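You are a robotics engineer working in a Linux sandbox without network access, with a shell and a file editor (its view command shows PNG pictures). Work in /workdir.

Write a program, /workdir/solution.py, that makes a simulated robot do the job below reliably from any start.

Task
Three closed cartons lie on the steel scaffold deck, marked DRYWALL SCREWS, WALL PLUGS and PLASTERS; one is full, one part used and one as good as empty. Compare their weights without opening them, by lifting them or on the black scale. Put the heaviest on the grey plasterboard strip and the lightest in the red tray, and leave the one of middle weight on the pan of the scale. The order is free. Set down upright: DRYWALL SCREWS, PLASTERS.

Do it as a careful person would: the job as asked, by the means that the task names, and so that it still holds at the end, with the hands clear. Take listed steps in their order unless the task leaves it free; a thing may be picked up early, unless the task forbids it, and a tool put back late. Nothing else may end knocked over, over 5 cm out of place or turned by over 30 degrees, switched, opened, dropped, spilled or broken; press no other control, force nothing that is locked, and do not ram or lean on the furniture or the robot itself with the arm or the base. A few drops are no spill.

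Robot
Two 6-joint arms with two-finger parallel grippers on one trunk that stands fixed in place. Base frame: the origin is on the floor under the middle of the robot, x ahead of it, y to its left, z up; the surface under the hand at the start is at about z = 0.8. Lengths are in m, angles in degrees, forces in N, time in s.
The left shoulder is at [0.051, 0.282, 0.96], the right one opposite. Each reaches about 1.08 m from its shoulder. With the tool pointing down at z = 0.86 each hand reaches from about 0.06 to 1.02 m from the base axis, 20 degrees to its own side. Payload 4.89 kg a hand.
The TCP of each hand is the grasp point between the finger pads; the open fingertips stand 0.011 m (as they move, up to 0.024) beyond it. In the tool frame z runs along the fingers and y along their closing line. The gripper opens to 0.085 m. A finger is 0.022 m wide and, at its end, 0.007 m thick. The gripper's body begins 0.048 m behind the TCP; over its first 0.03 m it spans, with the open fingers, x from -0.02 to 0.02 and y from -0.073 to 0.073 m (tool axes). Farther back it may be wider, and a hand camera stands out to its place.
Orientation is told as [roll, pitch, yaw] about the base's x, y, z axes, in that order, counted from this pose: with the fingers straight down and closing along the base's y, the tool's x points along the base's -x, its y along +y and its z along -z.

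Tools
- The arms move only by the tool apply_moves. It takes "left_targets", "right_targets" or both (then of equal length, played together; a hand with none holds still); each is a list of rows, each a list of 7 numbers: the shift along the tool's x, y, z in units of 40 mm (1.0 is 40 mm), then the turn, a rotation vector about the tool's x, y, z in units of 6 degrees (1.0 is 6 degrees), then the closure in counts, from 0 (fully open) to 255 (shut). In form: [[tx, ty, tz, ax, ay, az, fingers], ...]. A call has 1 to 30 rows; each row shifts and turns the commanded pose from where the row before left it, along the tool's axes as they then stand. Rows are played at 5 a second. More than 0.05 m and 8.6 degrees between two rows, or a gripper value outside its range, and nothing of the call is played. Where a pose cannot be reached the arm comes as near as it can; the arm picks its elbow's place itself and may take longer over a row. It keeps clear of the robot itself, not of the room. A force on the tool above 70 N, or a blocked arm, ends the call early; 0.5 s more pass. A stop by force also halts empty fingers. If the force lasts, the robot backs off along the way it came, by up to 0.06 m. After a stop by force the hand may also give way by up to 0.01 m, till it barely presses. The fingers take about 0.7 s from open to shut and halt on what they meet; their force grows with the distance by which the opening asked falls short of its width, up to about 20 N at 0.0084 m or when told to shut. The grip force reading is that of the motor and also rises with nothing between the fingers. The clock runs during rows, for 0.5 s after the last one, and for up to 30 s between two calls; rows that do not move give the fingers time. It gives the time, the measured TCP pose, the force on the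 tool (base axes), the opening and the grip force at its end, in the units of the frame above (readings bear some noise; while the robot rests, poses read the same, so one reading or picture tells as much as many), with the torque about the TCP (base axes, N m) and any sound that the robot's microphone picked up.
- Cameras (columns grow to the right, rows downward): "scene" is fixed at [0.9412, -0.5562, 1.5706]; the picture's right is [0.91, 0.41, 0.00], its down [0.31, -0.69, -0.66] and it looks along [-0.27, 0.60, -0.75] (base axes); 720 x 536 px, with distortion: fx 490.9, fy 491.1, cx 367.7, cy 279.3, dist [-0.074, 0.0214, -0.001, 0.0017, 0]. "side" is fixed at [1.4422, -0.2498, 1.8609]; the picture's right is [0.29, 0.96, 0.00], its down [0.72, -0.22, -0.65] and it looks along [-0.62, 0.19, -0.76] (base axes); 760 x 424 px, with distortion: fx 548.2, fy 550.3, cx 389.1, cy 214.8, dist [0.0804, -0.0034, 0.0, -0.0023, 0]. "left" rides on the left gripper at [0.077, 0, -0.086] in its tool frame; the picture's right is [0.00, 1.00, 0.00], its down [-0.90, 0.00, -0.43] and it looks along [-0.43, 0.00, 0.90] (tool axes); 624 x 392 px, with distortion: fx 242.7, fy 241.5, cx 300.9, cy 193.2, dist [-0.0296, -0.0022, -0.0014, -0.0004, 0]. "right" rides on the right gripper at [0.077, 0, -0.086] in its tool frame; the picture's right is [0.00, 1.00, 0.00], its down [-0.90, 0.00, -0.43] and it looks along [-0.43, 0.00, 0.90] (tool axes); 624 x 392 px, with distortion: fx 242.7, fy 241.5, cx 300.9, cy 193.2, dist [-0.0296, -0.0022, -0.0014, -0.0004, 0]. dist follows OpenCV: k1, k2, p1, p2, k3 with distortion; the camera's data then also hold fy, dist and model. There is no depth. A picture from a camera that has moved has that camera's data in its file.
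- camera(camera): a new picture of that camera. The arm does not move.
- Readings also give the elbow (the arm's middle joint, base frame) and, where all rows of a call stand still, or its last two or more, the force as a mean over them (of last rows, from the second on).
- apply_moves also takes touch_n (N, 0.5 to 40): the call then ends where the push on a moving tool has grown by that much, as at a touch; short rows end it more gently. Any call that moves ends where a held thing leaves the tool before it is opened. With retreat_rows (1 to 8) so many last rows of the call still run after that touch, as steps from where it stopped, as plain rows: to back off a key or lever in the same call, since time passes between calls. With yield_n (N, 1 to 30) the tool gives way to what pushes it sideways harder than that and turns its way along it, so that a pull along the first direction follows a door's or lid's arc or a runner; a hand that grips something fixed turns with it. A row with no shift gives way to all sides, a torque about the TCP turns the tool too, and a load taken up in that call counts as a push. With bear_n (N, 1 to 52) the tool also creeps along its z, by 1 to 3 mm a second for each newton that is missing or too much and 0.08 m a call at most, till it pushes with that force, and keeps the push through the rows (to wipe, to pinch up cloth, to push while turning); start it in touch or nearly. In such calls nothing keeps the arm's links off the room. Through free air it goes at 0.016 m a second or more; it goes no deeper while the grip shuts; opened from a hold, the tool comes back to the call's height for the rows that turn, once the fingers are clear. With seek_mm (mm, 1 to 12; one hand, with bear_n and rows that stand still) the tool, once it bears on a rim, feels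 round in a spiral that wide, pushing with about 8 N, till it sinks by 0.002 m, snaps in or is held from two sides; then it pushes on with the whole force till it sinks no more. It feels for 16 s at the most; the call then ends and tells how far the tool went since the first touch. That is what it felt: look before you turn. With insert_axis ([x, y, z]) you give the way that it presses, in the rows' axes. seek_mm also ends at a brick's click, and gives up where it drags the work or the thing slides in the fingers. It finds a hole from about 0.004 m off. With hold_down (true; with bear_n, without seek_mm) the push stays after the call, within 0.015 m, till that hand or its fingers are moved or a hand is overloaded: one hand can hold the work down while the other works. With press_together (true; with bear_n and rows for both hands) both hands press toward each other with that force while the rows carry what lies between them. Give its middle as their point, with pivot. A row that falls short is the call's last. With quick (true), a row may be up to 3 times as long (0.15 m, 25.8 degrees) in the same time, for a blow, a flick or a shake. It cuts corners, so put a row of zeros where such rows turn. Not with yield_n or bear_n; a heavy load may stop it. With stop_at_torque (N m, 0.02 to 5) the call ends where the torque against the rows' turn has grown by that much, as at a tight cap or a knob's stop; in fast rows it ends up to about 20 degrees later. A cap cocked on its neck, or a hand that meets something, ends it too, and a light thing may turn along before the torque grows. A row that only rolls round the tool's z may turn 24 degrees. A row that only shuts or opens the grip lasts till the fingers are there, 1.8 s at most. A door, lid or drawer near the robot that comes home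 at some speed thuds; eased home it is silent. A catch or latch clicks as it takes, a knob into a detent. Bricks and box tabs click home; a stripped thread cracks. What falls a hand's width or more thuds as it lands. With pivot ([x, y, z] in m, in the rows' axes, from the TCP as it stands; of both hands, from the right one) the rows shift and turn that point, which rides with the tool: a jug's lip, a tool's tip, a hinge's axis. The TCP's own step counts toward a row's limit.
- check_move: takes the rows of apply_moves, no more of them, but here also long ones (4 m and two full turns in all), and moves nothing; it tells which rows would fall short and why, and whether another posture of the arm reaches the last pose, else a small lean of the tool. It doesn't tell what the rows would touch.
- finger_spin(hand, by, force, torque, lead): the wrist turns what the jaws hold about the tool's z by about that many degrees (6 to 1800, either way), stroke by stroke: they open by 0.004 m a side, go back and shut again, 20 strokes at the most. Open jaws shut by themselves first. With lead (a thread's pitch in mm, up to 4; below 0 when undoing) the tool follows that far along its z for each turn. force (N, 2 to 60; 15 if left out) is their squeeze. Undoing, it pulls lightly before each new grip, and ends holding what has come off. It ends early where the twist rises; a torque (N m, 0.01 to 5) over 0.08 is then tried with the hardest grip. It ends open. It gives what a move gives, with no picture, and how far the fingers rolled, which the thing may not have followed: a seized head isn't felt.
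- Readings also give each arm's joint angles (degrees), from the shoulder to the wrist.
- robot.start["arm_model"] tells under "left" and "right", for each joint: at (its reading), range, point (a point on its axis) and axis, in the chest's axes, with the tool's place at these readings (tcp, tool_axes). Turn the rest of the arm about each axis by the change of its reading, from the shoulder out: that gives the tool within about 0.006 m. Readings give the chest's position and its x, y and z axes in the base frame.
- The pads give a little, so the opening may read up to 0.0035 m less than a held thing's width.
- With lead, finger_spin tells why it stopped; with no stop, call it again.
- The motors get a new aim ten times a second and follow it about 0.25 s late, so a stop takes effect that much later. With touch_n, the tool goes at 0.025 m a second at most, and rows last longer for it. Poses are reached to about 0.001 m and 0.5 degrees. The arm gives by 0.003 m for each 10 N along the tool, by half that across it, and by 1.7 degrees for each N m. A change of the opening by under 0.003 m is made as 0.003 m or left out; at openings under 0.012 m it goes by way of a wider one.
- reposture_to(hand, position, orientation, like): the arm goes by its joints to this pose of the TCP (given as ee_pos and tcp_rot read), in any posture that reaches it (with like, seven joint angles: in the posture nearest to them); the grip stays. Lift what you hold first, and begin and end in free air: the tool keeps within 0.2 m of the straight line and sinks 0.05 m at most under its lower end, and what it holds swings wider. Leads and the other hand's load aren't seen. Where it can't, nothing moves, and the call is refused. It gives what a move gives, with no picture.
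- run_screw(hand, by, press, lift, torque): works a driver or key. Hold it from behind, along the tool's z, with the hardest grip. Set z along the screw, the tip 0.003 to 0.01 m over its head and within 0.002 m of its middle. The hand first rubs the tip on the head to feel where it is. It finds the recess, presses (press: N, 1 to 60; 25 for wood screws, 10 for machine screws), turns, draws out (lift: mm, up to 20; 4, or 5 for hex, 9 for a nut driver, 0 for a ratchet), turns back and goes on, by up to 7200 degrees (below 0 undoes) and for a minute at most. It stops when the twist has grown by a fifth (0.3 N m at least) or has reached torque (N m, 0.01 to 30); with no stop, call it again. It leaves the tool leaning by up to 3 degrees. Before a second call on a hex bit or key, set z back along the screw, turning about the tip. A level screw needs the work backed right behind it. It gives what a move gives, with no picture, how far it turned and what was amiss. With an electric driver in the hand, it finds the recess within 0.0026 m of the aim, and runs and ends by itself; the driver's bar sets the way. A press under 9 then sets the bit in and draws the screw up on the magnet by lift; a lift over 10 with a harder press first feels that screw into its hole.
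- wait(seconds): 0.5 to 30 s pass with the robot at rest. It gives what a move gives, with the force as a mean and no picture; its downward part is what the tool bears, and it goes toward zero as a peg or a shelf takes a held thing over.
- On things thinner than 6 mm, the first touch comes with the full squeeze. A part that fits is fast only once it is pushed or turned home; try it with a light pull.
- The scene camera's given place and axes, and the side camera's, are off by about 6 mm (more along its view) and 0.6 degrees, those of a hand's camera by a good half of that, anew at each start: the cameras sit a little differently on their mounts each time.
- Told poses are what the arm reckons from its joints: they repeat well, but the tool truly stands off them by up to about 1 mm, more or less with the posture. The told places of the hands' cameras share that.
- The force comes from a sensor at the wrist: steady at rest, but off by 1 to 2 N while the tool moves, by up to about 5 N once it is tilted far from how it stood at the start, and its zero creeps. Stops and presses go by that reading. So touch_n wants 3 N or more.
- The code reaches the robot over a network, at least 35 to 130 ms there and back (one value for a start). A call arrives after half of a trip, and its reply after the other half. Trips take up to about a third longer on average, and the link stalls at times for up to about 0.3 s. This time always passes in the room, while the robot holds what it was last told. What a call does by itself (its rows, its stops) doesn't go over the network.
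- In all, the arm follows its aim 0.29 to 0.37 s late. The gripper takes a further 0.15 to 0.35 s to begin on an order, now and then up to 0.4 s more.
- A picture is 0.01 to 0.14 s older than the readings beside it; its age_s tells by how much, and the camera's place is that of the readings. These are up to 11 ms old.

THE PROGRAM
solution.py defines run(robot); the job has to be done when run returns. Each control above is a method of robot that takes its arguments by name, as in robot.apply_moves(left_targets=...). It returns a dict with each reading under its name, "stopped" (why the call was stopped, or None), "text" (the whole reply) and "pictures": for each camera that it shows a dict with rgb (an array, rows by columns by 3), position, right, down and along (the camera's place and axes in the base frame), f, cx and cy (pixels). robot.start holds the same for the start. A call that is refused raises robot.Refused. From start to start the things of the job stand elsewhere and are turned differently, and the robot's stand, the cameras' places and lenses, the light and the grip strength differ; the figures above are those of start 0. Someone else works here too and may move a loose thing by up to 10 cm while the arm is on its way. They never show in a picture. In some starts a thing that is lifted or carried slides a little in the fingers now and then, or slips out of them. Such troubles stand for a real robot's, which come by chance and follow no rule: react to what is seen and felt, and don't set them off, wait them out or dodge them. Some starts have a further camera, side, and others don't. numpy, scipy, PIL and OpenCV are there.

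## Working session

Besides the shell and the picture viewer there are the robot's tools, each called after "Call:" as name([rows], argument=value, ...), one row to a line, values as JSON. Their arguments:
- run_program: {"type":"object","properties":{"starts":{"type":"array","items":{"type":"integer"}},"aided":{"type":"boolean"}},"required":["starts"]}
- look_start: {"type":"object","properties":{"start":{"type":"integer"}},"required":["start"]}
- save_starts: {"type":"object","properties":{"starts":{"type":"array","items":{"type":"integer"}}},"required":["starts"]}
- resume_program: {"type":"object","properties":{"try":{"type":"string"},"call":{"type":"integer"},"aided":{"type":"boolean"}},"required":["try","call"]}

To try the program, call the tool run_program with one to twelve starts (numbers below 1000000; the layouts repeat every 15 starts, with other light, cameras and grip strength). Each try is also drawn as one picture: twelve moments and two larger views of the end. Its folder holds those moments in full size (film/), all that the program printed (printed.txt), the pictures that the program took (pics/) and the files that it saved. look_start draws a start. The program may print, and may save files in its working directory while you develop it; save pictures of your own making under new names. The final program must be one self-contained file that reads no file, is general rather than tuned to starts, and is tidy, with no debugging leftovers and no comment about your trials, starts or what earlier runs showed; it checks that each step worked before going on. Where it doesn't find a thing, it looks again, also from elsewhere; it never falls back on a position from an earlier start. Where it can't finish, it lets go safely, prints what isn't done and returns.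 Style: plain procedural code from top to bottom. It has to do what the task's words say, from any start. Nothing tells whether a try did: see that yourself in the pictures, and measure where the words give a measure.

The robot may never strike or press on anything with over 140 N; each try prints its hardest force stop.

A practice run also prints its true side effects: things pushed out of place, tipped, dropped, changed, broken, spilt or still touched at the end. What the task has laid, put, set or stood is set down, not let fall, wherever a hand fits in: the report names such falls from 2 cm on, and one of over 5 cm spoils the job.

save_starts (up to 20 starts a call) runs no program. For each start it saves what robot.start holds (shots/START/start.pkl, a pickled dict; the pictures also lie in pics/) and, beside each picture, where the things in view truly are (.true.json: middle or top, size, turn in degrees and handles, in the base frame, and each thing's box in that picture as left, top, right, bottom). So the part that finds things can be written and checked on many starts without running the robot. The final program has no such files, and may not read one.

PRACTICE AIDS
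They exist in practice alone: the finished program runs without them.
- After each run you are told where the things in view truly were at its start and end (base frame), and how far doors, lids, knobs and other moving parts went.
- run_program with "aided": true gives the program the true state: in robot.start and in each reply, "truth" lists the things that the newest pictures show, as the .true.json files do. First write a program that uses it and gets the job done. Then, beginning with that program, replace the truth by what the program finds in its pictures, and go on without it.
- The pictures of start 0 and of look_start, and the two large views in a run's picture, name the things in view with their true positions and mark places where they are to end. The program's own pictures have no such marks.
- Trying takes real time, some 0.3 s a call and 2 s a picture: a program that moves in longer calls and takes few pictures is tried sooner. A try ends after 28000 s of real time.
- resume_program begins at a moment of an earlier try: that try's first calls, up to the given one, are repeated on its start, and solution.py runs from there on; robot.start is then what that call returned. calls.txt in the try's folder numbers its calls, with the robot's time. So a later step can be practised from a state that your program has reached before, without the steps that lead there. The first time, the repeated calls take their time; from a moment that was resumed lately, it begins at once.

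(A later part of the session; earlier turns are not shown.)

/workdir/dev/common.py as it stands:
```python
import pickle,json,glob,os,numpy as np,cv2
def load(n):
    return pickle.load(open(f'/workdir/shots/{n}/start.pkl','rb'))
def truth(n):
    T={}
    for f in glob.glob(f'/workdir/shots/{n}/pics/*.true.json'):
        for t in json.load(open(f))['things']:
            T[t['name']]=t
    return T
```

View /workdir/dev/a.jpg

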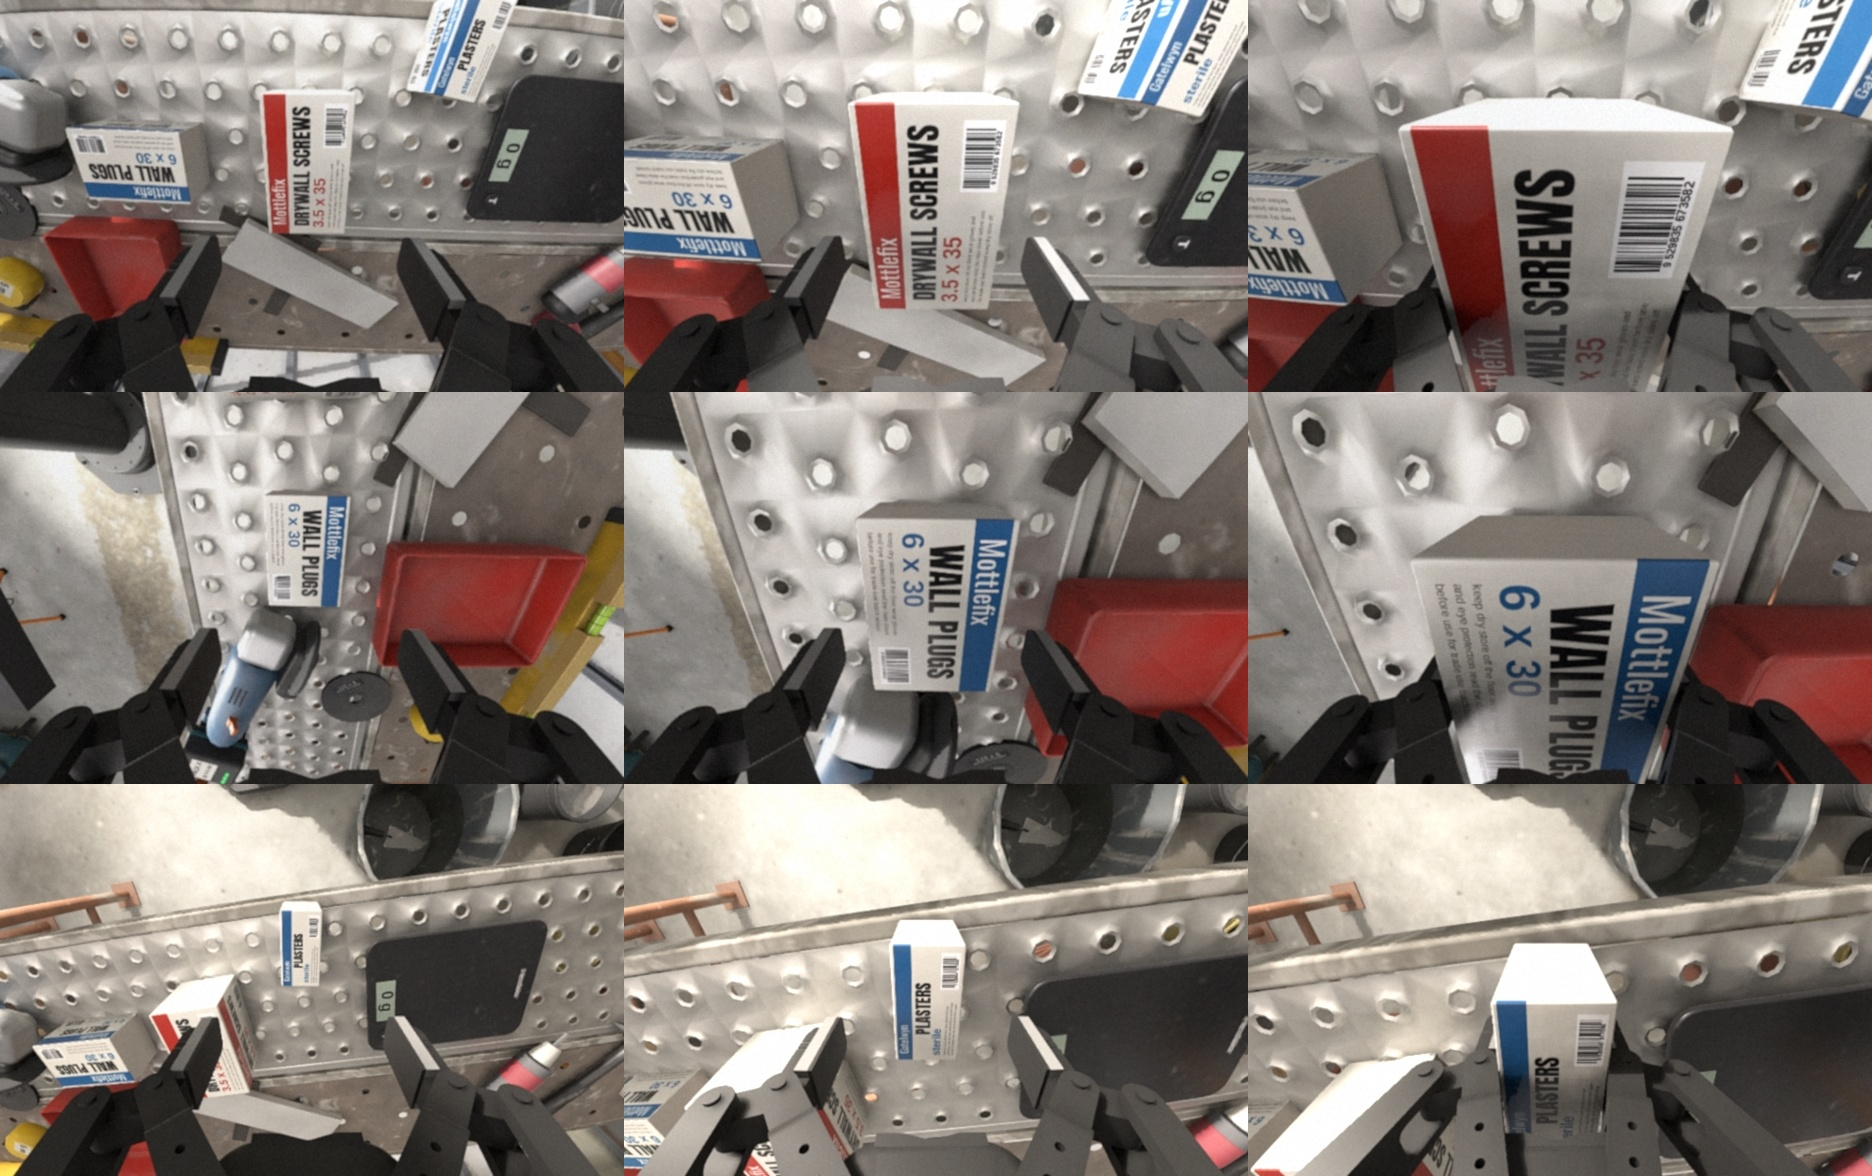

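Call:
look_start(start=4)

```text
time_s: 0.0
left_ee_pos: [0.6634, 0.2465, 1.0605]
left_tcp_rot: [0.0, 0.0, 0.0]
left_ft_force: [0.0, 0.0, 0.0]
left_torque: [0.0, 0.0, 0.0]
left_width: 0.0853
left_grasp_force: 0.1
left_joint angles: [3.7, 17.3, 0.0, 82.0, 99.3, 90.0, 3.7]
left_elbow: [0.1859, 0.405, 1.366]
right_ee_pos: [0.5674, -0.357, 1.0935]
right_tcp_rot: [0.0, 0.0, 0.0]
right_ft_force: [0.0, 0.0, 0.0]
right_torque: [0.0, 0.0, 0.0]
right_width: 0.0853
right_grasp_force: 0.0
right_joint angles: [-8.1, 0.6, 0.0, 96.6, 97.2, 90.0, -8.1]
right_elbow: [0.0659, -0.4141, 1.3852]
chest position: [0.0, 0.0, 0.96]
chest axes: [[1.0, 0.0, 0.0], [0.0, 1.0, 0.0], [0.0, 0.0, 1.0]]
pictures: runs/003_start4/pics/000_scene.png, runs/003_start4/pics/000_right.png, runs/003_start4/pics/000_left.png, runs/003_start4/pics/000_side.png
```

View /workdir/runs/003_start4/pics/000_scene.png

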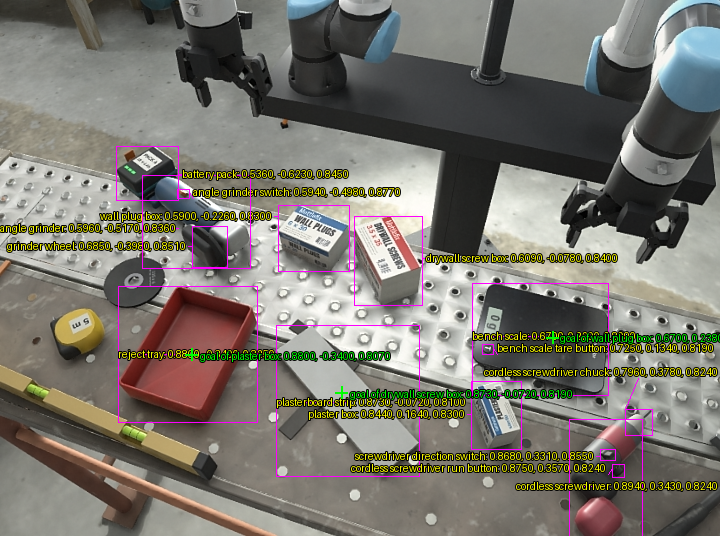

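```bash
cd /workdir/dev; python3 -c "
from common import *
ims=[]
for n in range(15):
    s=load(n)
    im=s['pictures']['side']['rgb'][:,:,::-1].copy()
    cv2.putText(im,str(n),(10,30),0,1,(0,255,255),2)
    ims.append(cv2.resize(im,(684,382)))
cv2.imwrite(f'a.jpg',np.vstack([np.hstack(ims[i:i+3]) for i in (0,3,6,9,12)]))
"
```

```text
(no output)
```

View /workdir/dev/a.jpg

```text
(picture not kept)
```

```bash
cd /workdir/dev; cat >> common.py <<'E'
def project(pic,P):
    d=np.asarray(P,float)-pic['position']
    z=d@np.asarray(pic['along']); x=d@np.asarray(pic['right'])/z; y=d@np.asarray(pic['down'])/z
    k1,k2,p1,p2,k3=pic['dist']; r2=x*x+y*y; g=1+r2*(k1+r2*(k2+r2*k3))
    return np.stack([pic['cx']+pic['f']*(x*g+2*p1*x*y+p2*(r2+2*x*x)),pic['cy']+pic['fy']*(y*g+p1*(r2+2*y*y)+2*p2*x*y)],-1)
def rect(pic,o,u,v,nu,nv):
    a,b=np.meshgrid(np.arange(nu),np.arange(nv))
    uv=project(pic,np.array(o)+a[...,None]*np.array(u)+b[...,None]*np.array(v)).astype(np.float32)
    return cv2.remap(pic['rgb'],uv[...,0],uv[...,1],cv2.INTER_CUBIC)
def runpic(path):
    p=json.load(open(path[:-4]+'.json'))
    for k in ('position','right','down','along','dist'): p[k]=np.array(p[k])
    p['rgb']=cv2.imread(path)[:,:,::-1].copy()
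    return p
E
python3 -c "
from common import *
ims=[]
for n,c,h in ((1,'scene','left'),(10,'scene','left'),(11,'scene','left'),(2,'scene','left')):
    s=load(n);p=s['pictures'][c];t=np.array(s[h+'_ee_pos'])
    u=[0,.0005,0] if n!=2 else [.0005,0,0]
    im=rect(p,t+np.array([0,0,0.16])-np.array(u)*240,u,[0,0,-.0005],480,400)[:,:,::-1].copy()
    im=(255*(im/255.)**0.6).astype(np.uint8)
    for k in range(0,480,20): cv2.line(im,(k,0),(k,400),(0,255,255) if k==240 else (120,160,120),1)
    for k in range(0,400,20): cv2.line(im,(0,k),(480,k),(0,255,255) if k==320 else (120,160,120),1)
    ims.append(im)
cv2.imwrite('a.jpg',np.hstack(ims))
# clearances
def corners(t):
    a=np.radians(t['yaw']);R=np.array([[np.cos(a),-np.sin(a)],[np.sin(a),np.cos(a)]]);return np.array(t['centre'][:2]),R,np.array(t['size'][:2])/2
N=['drywall screw box','wall plug box','plaster box']
for n in range(15):
    T=truth(n);out=[]
    for k in N:
        c,R,h=corners(T[k]);best=(1,'')
        for o in N+['reject tray','angle grinder']:
            if o==k: continue
            c2,R2,h2=corners(T[o])
            for s in (-1,1):
                for x in (-.014,0,.014):
                    q=c+R@[x,s*h[1]];d=np.linalg.norm(np.maximum(abs(R2.T@(q-c2))-h2,0));best=min(best,(round(d*1000),o[:6])) if best[0]!=1 else (round(d*1000),o[:6])
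        out.append((k[:6],best,round(np.linalg.norm(c-[.06,.42]),3),round(np.linalg.norm(c-[.06,-.42]),3)))
    print(n,*[f'{a} {b} L{c} R{d} |' for a,b,c,d in out])
"
```

```text
0 drywal (81, 'wall p') L0.771 R0.722 | wall p (56, 'reject') L0.893 R0.658 | plaste (76, 'drywal') L0.611 R0.718 |
1 drywal (37, 'wall p') L0.705 R0.728 | wall p (39, 'drywal') L0.818 R0.714 | plaste (37, 'drywal') L0.601 R0.749 |
2 drywal (89, 'plaste') L0.592 R0.609 | wall p (59, 'reject') L0.765 R0.596 | plaste (42, 'drywal') L0.491 R0.7 |
3 drywal (69, 'wall p') L0.683 R0.707 | wall p (51, 'drywal') L0.699 R0.557 | plaste (39, 'drywal') L0.661 R0.825 |
4 drywal (59, 'wall p') L0.741 R0.647 | wall p (63, 'drywal') L0.836 R0.564 | plaste (253, 'drywal') L0.825 R0.978 |
5 drywal (101, 'plaste') L0.638 R0.665 | wall p (28, 'angle ') L0.775 R0.561 | plaste (63, 'drywal') L0.646 R0.814 |
6 drywal (20, 'plaste') L0.785 R0.716 | wall p (76, 'angle ') L0.834 R0.557 | plaste (45, 'drywal') L0.762 R0.801 |
7 drywal (58, 'plaste') L0.735 R0.76 | wall p (75, 'drywal') L0.779 R0.632 | plaste (38, 'drywal') L0.679 R0.84 |
8 drywal (75, 'plaste') L0.601 R0.636 | wall p (46, 'angle ') L0.72 R0.506 | plaste (29, 'drywal') L0.529 R0.73 |
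9 drywal (78, 'wall p') L0.675 R0.641 | wall p (40, 'reject') L0.85 R0.64 | plaste (221, 'drywal') L0.762 R0.958 |
10 drywal (25, 'wall p') L0.674 R0.585 | wall p (60, 'drywal') L0.77 R0.527 | plaste (57, 'drywal') L0.713 R0.736 |
11 drywal (39, 'plaste') L0.735 R0.674 | wall p (70, 'angle ') L0.768 R0.533 | plaste (64, 'drywal') L0.665 R0.749 |
12 drywal (83, 'wall p') L0.703 R0.671 | wall p (100, 'drywal') L0.807 R0.558 | plaste (187, 'drywal') L0.815 R0.947 |
13 drywal (50, 'plaste') L0.7 R0.692 | wall p (76, 'angle ') L0.83 R0.617 | plaste (17, 'drywal') L0.671 R0.786 |
14 drywal (80, 'wall p') L0.671 R0.683 | wall p (96, 'drywal') L0.843 R0.672 | plaste (43, 'drywal') L0.767 R0.802 |
```

View /workdir/dev/a.jpg

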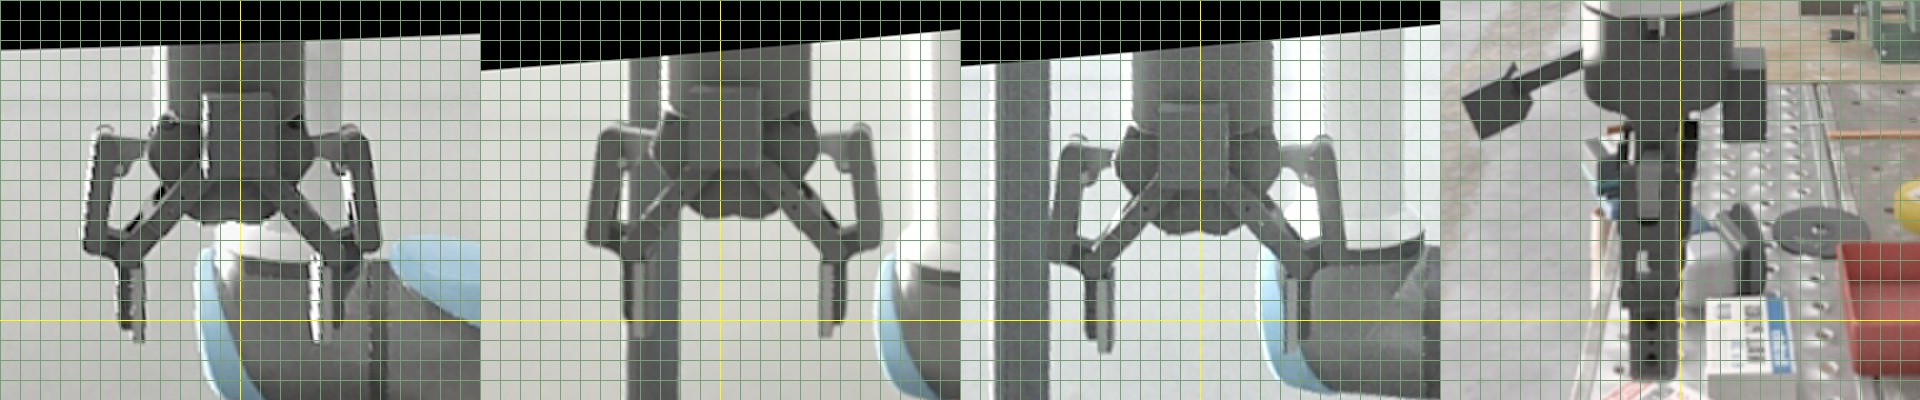

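```bash
cd /workdir; cat > solution.py <<'E'
import json
from types import SimpleNamespace
import numpy as np
from scipy.spatial.transform import Rotation

DOWN = np.diag([-1.0, 1.0, -1.0])
SIDE = {'left': 1, 'right': -1}
DECK = 0.80
SCREWS, PLUGS, PLASTERS = 'drywall screw box', 'wall plug box', 'plaster box'
STRIP, TRAY, SCALE = 'plasterboard strip', 'reject tray', 'bench scale'
CARTONS = (SCREWS, PLUGS, PLASTERS)
LOG = open('truth.jsonl', 'w')

def turn(yaw):
    return Rotation.from_euler('z', yaw, degrees=True).as_matrix()
def fold(a, period=180):
    return (a + period / 2) % period - period / 2
def pose(S, hand):
    return np.array(S.now[hand + '_ee_pos']), Rotation.from_euler('xyz', S.now[hand + '_tcp_rot'], degrees=True).as_matrix() @ DOWN
def note(S, r, what):
    for t in r.get('truth', []):
        if t['name'] in CARTONS + (STRIP, TRAY, SCALE):
            old = S.true.get(t['name'])
            if old and t['name'] != S.held and (np.linalg.norm(np.subtract(old['centre'], t['centre'])) > .003 or abs(fold(old['yaw'] - t['yaw'], 360)) > 3):
                print('   !! moved', t['name'], old['centre'], old['yaw'], '->', t['centre'], t['yaw'], t['tilt'], 'in', what)
            S.true[t['name']] = t
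def call(S, fn, hand, what, **kw):
    S.now = r = fn(**kw); S.n += 1
    note(S, r, what)
    extra = ''
    if S.held:
        t = S.true[S.held]; p, R = pose(S, hand)
        extra = 'held %s tilt %s' % (np.round(1000 * R.T @ (np.array(t['centre']) - p)), t['tilt'])
    print(S.n, r['time_s'], hand, what, r[hand + '_ee_pos'], r[hand + '_tcp_rot'], 'F', r[hand + '_ft_force'], 'w', r[hand + '_width'], r[hand + '_grasp_force'], extra, r['stopped'] or '',
          [l for l in r['text'].split('\n') if ':' not in l or 'sound' in l or 'short' in l] or '')
def shoot(S, cams, tag):
    for c in cams:
        if c in S.robot.start['pictures']:
            r = S.robot.camera(camera=c); S.n += 1
            note(S, r, 'camera')
            LOG.write(json.dumps(dict(n=S.n, cam=c, tag=tag, held=S.held, true=S.true, now={k: v for k, v in S.now.items() if k.startswith(('left_', 'right_'))})) + '\n'); LOG.flush()
    for k, t in S.true.items():
        S.things[k] = SimpleNamespace(name=k, xy=np.array(t['centre'][:2]), yaw=t['yaw'], size=np.array(t['size']), foot=t['foot_top_z'][0], top=t['foot_top_z'][1], tilt=t['tilt'])

def plan_rows(S, hand, pos, R1, step, n=None):
    p0, R0 = S.aim[hand]
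    rv = Rotation.from_matrix(R0.T @ R1).as_rotvec()
    need = max(np.linalg.norm(pos - p0) / step, np.degrees(np.linalg.norm(rv)) / 8.0)
    n = n or int(min(np.ceil(1.5 * need), np.ceil(need) + 3)) or 1
    if n is None: return need
    w = np.minimum(np.minimum(np.arange(n) + .5, n - .5 - np.arange(n)) / 2.5, 1); w /= w.sum()
    rows = []; s = 0
    for d in w:
        R = R0 @ Rotation.from_rotvec(rv * s).as_matrix()
        rows.append([float(v) for v in (*(R.T @ (pos - p0) * d / .04), *(np.degrees(rv) * d / 6), S.grip[hand])])
        s += d
    if np.max(w) * need > 1.04: return plan_rows(S, hand, pos, R1, step, n + 1)
    return rows
def move(S, hand, pos, yaw, step=.046, touch=None, what='move'):
    pos = np.array(pos, float); R1 = turn(yaw) @ DOWN
    p0, R0 = S.aim[hand]
    y0 = np.degrees(np.arctan2(-R0[0, 1], R0[1, 1]))
    if abs(yaw - y0) > 170:
        move(S, hand, (p0 + pos) / 2, (yaw + y0) / 2, step); p0, R0 = S.aim[hand]
    rows = plan_rows(S, hand, pos, R1, step)
    for i in range(0, len(rows), 30):
        call(S, S.robot.apply_moves, hand, what, **{hand + '_targets': rows[i:i + 30]}, **({'touch_n': touch} if touch else {}))
        if S.now['stopped']: break
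    p, R = pose(S, hand)
    if S.now['stopped'] or np.linalg.norm(p - pos) > .005:
        d = pos - p0; f = np.clip((p - p0) @ d / max(d @ d, 1e-9), 0, 1)
        q = p0 + f * d
        S.aim[hand] = (q, R1 if np.allclose(R0, R1) else R) if np.linalg.norm(q - p) < .003 else (p, R)
        return False
    S.aim[hand] = (pos, R1)
    return True
def lift_to(S, hand, z, **kw):
    p, R = S.aim[hand]
    return move(S, hand, (p[0], p[1], z), np.degrees(np.arctan2(-R[0, 1], R[1, 1])), **kw)
def jaws(S, hand, width):
    S.grip[hand] = int(np.clip(round(255 * (1 - width / .085)), 0, 255))
    call(S, S.robot.apply_moves, hand, 'jaws %.3f' % width, **{hand + '_targets': [[0] * 6 + [S.grip[hand]]]})
def bearing(S, hand):
    call(S, S.robot.wait, hand, 'wait', seconds=.8)
    return -S.now[hand + '_mean force'][2]
def spare(hand, xy, z):
    r = np.sqrt(max(.812 ** 2 - (z + .242 - .96) ** 2, 0)) + .1
    return np.hypot(r, .133) - np.hypot(xy[0] - .06, xy[1] - .42 * SIDE[hand])
def park(S, hand):
    goal = np.array([.56, .46 * SIDE[hand], 1.06])
    if np.linalg.norm(S.aim[hand][0] - goal) > .01:
        move(S, hand, goal, 0, what='park')
def gap(t, pts):
    q = np.abs((pts[..., :2] - t.xy) @ turn(t.yaw)[:2, :2]) - t.size[:2] / 2
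    q = np.concatenate([q, pts[..., 2:] - t.top], -1)
    return np.linalg.norm(np.maximum(q, 0), axis=-1) + np.minimum(q.max(-1), 0)
def choose_grasp(S, c):
    opening = min(.085, c.size[1] + .012)
    tip = .011 + .013 * np.sqrt(1 - (opening / .085) ** 2)
    shape = np.array([(x, s * (opening / 2 + y), z - tip) for x in (-.013, 0, .013) for s in (-1, 1) for y, z in ((0, 0), (.008, 0), (.014, .007), (.014, .04), (.032, .044))])
    best = None
    for depth in (.03, .024, .018, .012):
        for along in np.array((0, -1, 1, -2, 2)) * .008:
            p = np.array([*(c.xy + turn(c.yaw)[:2, 0] * along), c.top - min(depth, c.size[2] - tip - .012)])
            pts = p + shape @ turn(c.yaw).T
            room, who = min((gap(t, pts).min(), t.name) for t in S.things.values() if t is not c)
            merit = min(room, .006) * 10 + depth - abs(along)
            if best is None or merit > best[0]: best = (merit, p, opening, room, who)
    return best[1:]
def free_spot(S, c, hands, near):
    best = None
    for x in np.arange(-.1, .11, .02):
        for y in np.arange(-.2, .21, .02):
            xy = S.middle + (x, y)
            if min(spare(h, xy, .95) for h in hands) < .01 or abs(x) > .07: continue
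            for yaw in (0, 45, 90, -45):
                pts = np.array([(a * c.size[0] / 2, b * (c.size[1] / 2 + (.02 if a == 0 else 0)), DECK) for a in (-1, -.5, 0, .5, 1) for b in (-1, 0, 1)]) @ turn(yaw).T + (*xy, 0)
                room = min(gap(t, pts).min() for t in S.things.values() if t is not c)
                merit = min(room, .035) * 10 - np.linalg.norm(xy - near)
                if best is None or merit > best[0]: best = (merit, xy, yaw, room)
    print('free spot', best)
    return best[1], best[2]
def pick(S, hand, name):
    park(S, 'left' if hand == 'right' else 'right')
    for attempt in range(4):
        c = S.things[name]
        p, opening, room, who = choose_grasp(S, c); yaw = fold(c.yaw)
        high = max(t.top for t in S.things.values()) + .045
        S.grip[hand] = 0
        if S.aim[hand][0][2] < high - .005: lift_to(S, hand, high)
        move(S, hand, (*p[:2], high), yaw, what='hover')
        shoot(S, [hand], 'hover ' + name)
        if np.linalg.norm(S.things[name].xy - c.xy) > .01 or abs(fold(S.things[name].yaw - c.yaw)) > 5:
            shoot(S, ['scene', 'side'], 'again'); continue
        c = S.things[name]
        if c.tilt > 20: print('TIPPED', S.true[name]); return None
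        p, opening, room, who = choose_grasp(S, c); yaw = yaw + fold(c.yaw - yaw)
        print('grasp', name, p, opening, 'room', room, who)
        S.grip[hand] = int(round(255 * (1 - opening / .085)))
        move(S, hand, (*p[:2], c.top + .03), yaw, what='near')
        shoot(S, [hand], 'near ' + name)
        if np.linalg.norm(S.things[name].xy - c.xy) > .004: continue
        if not move(S, hand, p, yaw, step=.012, touch=5, what='descend'): continue
        tare = bearing(S, hand)
        S.held = name
        jaws(S, hand, c.size[1] - .012)
        return SimpleNamespace(tare=tare, z=p[2], above=p[2] - c.foot, opening=opening, along=(p[:2] - c.xy) @ turn(yaw)[:2, 0], width=S.now[hand + '_width'])
def holding(S, hand, g):
    return S.now[hand + '_width'] > g.width - .004
def release(S, hand, g):
    jaws(S, hand, g.opening); name = S.held; S.held = None
    print('released', S.true[name])
    lift_to(S, hand, max(t.top for t in S.things.values()) + .065, what='up')
def set_down(S, hand, g, z):
    if S.aim[hand][0][2] > z + .03: lift_to(S, hand, z + .025, step=.025, what='lower')
    lift_to(S, hand, z - .008, step=.005, touch=3.5, what='setdown')
    release(S, hand, g)
def weigh(S, name):
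    for attempt in range(3):
        c = S.things[name]
        hand = max(SIDE, key=lambda h: min(spare(h, c.xy, .95), .05) + (.02 if h == S.last else 0) + 1e-3 * spare(h, c.xy, .95)); S.last = hand
        g = pick(S, hand, name)
        if not g: return 0
        ok = lift_to(S, hand, g.z + .022, step=.01, what='lift') and lift_to(S, hand, g.z + .017, what='ease')
        w = bearing(S, hand) - g.tare
        if ok and holding(S, hand, g):
            print('WEIGHT', name, w)
            set_down(S, hand, g, g.z); return w
        print('SLIP while weighing'); release(S, hand, g); shoot(S, [hand, 'scene', 'side'], 'slip')
    return 0
def goal_of(S, place, hand, c):
    t = S.things[place]
    if place == SCALE: return t.xy + turn(t.yaw)[:2, 1] * .018, t.yaw, t.top
    if place == TRAY: return t.xy, t.yaw, t.foot + .005
    for s in (0, -.01, .01, -.02, .02, -.03, .03, -.04, .04):
        xy = t.xy + turn(t.yaw)[:2, 0] * s
        if spare(hand, xy, .95) > 0: break
    return xy, t.yaw, t.top - .002
def deliver(S, name, place):
    for attempt in range(5):
        c = S.things[name]
        if np.linalg.norm(c.xy - S.things[place].xy) < .05: return
        able = {h: min(spare(h, c.xy, .95), spare(h, goal_of(S, place, h, c)[0], .95)) for h in SIDE}
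        print(name, 'able', able)
        hand = max(able, key=able.get); relay = able[hand] < 0
        if relay: hand = max(SIDE, key=lambda h: spare(h, c.xy, .95))
        g = pick(S, hand, name)
        if not g: return
        z = max(t.top for t in S.things.values() if t.name != name) + .015 + g.above
        z = max(z, DECK + .075 + g.above)
        ok = lift_to(S, hand, z, step=.025, what='lift')
        for look in range(3):
            if not holding(S, hand, g): break
            xy, yaw, floor = (*free_spot(S, c, SIDE, S.middle), DECK) if relay else goal_of(S, place, hand, c)
            yaw = fold(yaw)
            ok = move(S, hand, (*(xy + turn(yaw)[:2, 0] * g.along), z), yaw, step=.03, what='carry')
            old = S.things[place].xy
            shoot(S, ['left', 'right', 'scene', 'side'], 'above ' + place)
            if np.linalg.norm(old - S.things[place].xy) < .005: break
        if holding(S, hand, g): set_down(S, hand, g, floor + g.above)
        else:
            print('SLIP while carrying'); release(S, hand, g)
        shoot(S, [hand], 'after ' + name)
def run(robot):
    S = SimpleNamespace(robot=robot, now=robot.start, true={}, things={}, held=None, n=0, grip={'left': 0, 'right': 0}, last='right')
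    S.aim = {h: pose(S, h) for h in SIDE}
    note(S, robot.start, 'start')
    for x, z in ((.78, 1.12), (.56, 1.15)):
        goal = {h: np.array([x, .22 * SIDE[h], z]) for h in SIDE}
        n = max(len(plan_rows(S, h, goal[h], DOWN, .046)) for h in SIDE)
        call(S, robot.apply_moves, 'left', 'survey', **{h + '_targets': plan_rows(S, h, goal[h], DOWN, .046, n) for h in SIDE})
        S.aim = {h: (goal[h], DOWN) for h in SIDE}
        shoot(S, SIDE, 'survey')
    shoot(S, ['scene', 'side'], 'survey')
    S.middle = np.array([S.things[SCALE].xy[0], S.things[SCALE].xy[1] - .3])
    weight = {name: weigh(S, name) for name in CARTONS}
    order = sorted(CARTONS, key=weight.get, reverse=True)
    for name, place in zip(order, (STRIP, SCALE, TRAY)):
        deliver(S, name, place)
    for x, z in ((.78, 1.12), (.56, 1.15)):
        goal = {h: np.array([x, .22 * SIDE[h], z]) for h in SIDE}
        n = max(len(plan_rows(S, h, goal[h], DOWN, .046)) for h in SIDE)
        call(S, robot.apply_moves, 'left', 'survey', **{h + '_targets': plan_rows(S, h, goal[h], DOWN, .046, n) for h in SIDE})
        S.aim = {h: (goal[h], DOWN) for h in SIDE}
        shoot(S, SIDE, 'final')
    shoot(S, ['scene', 'side'], 'final')
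E
```

```text
(no output)
```

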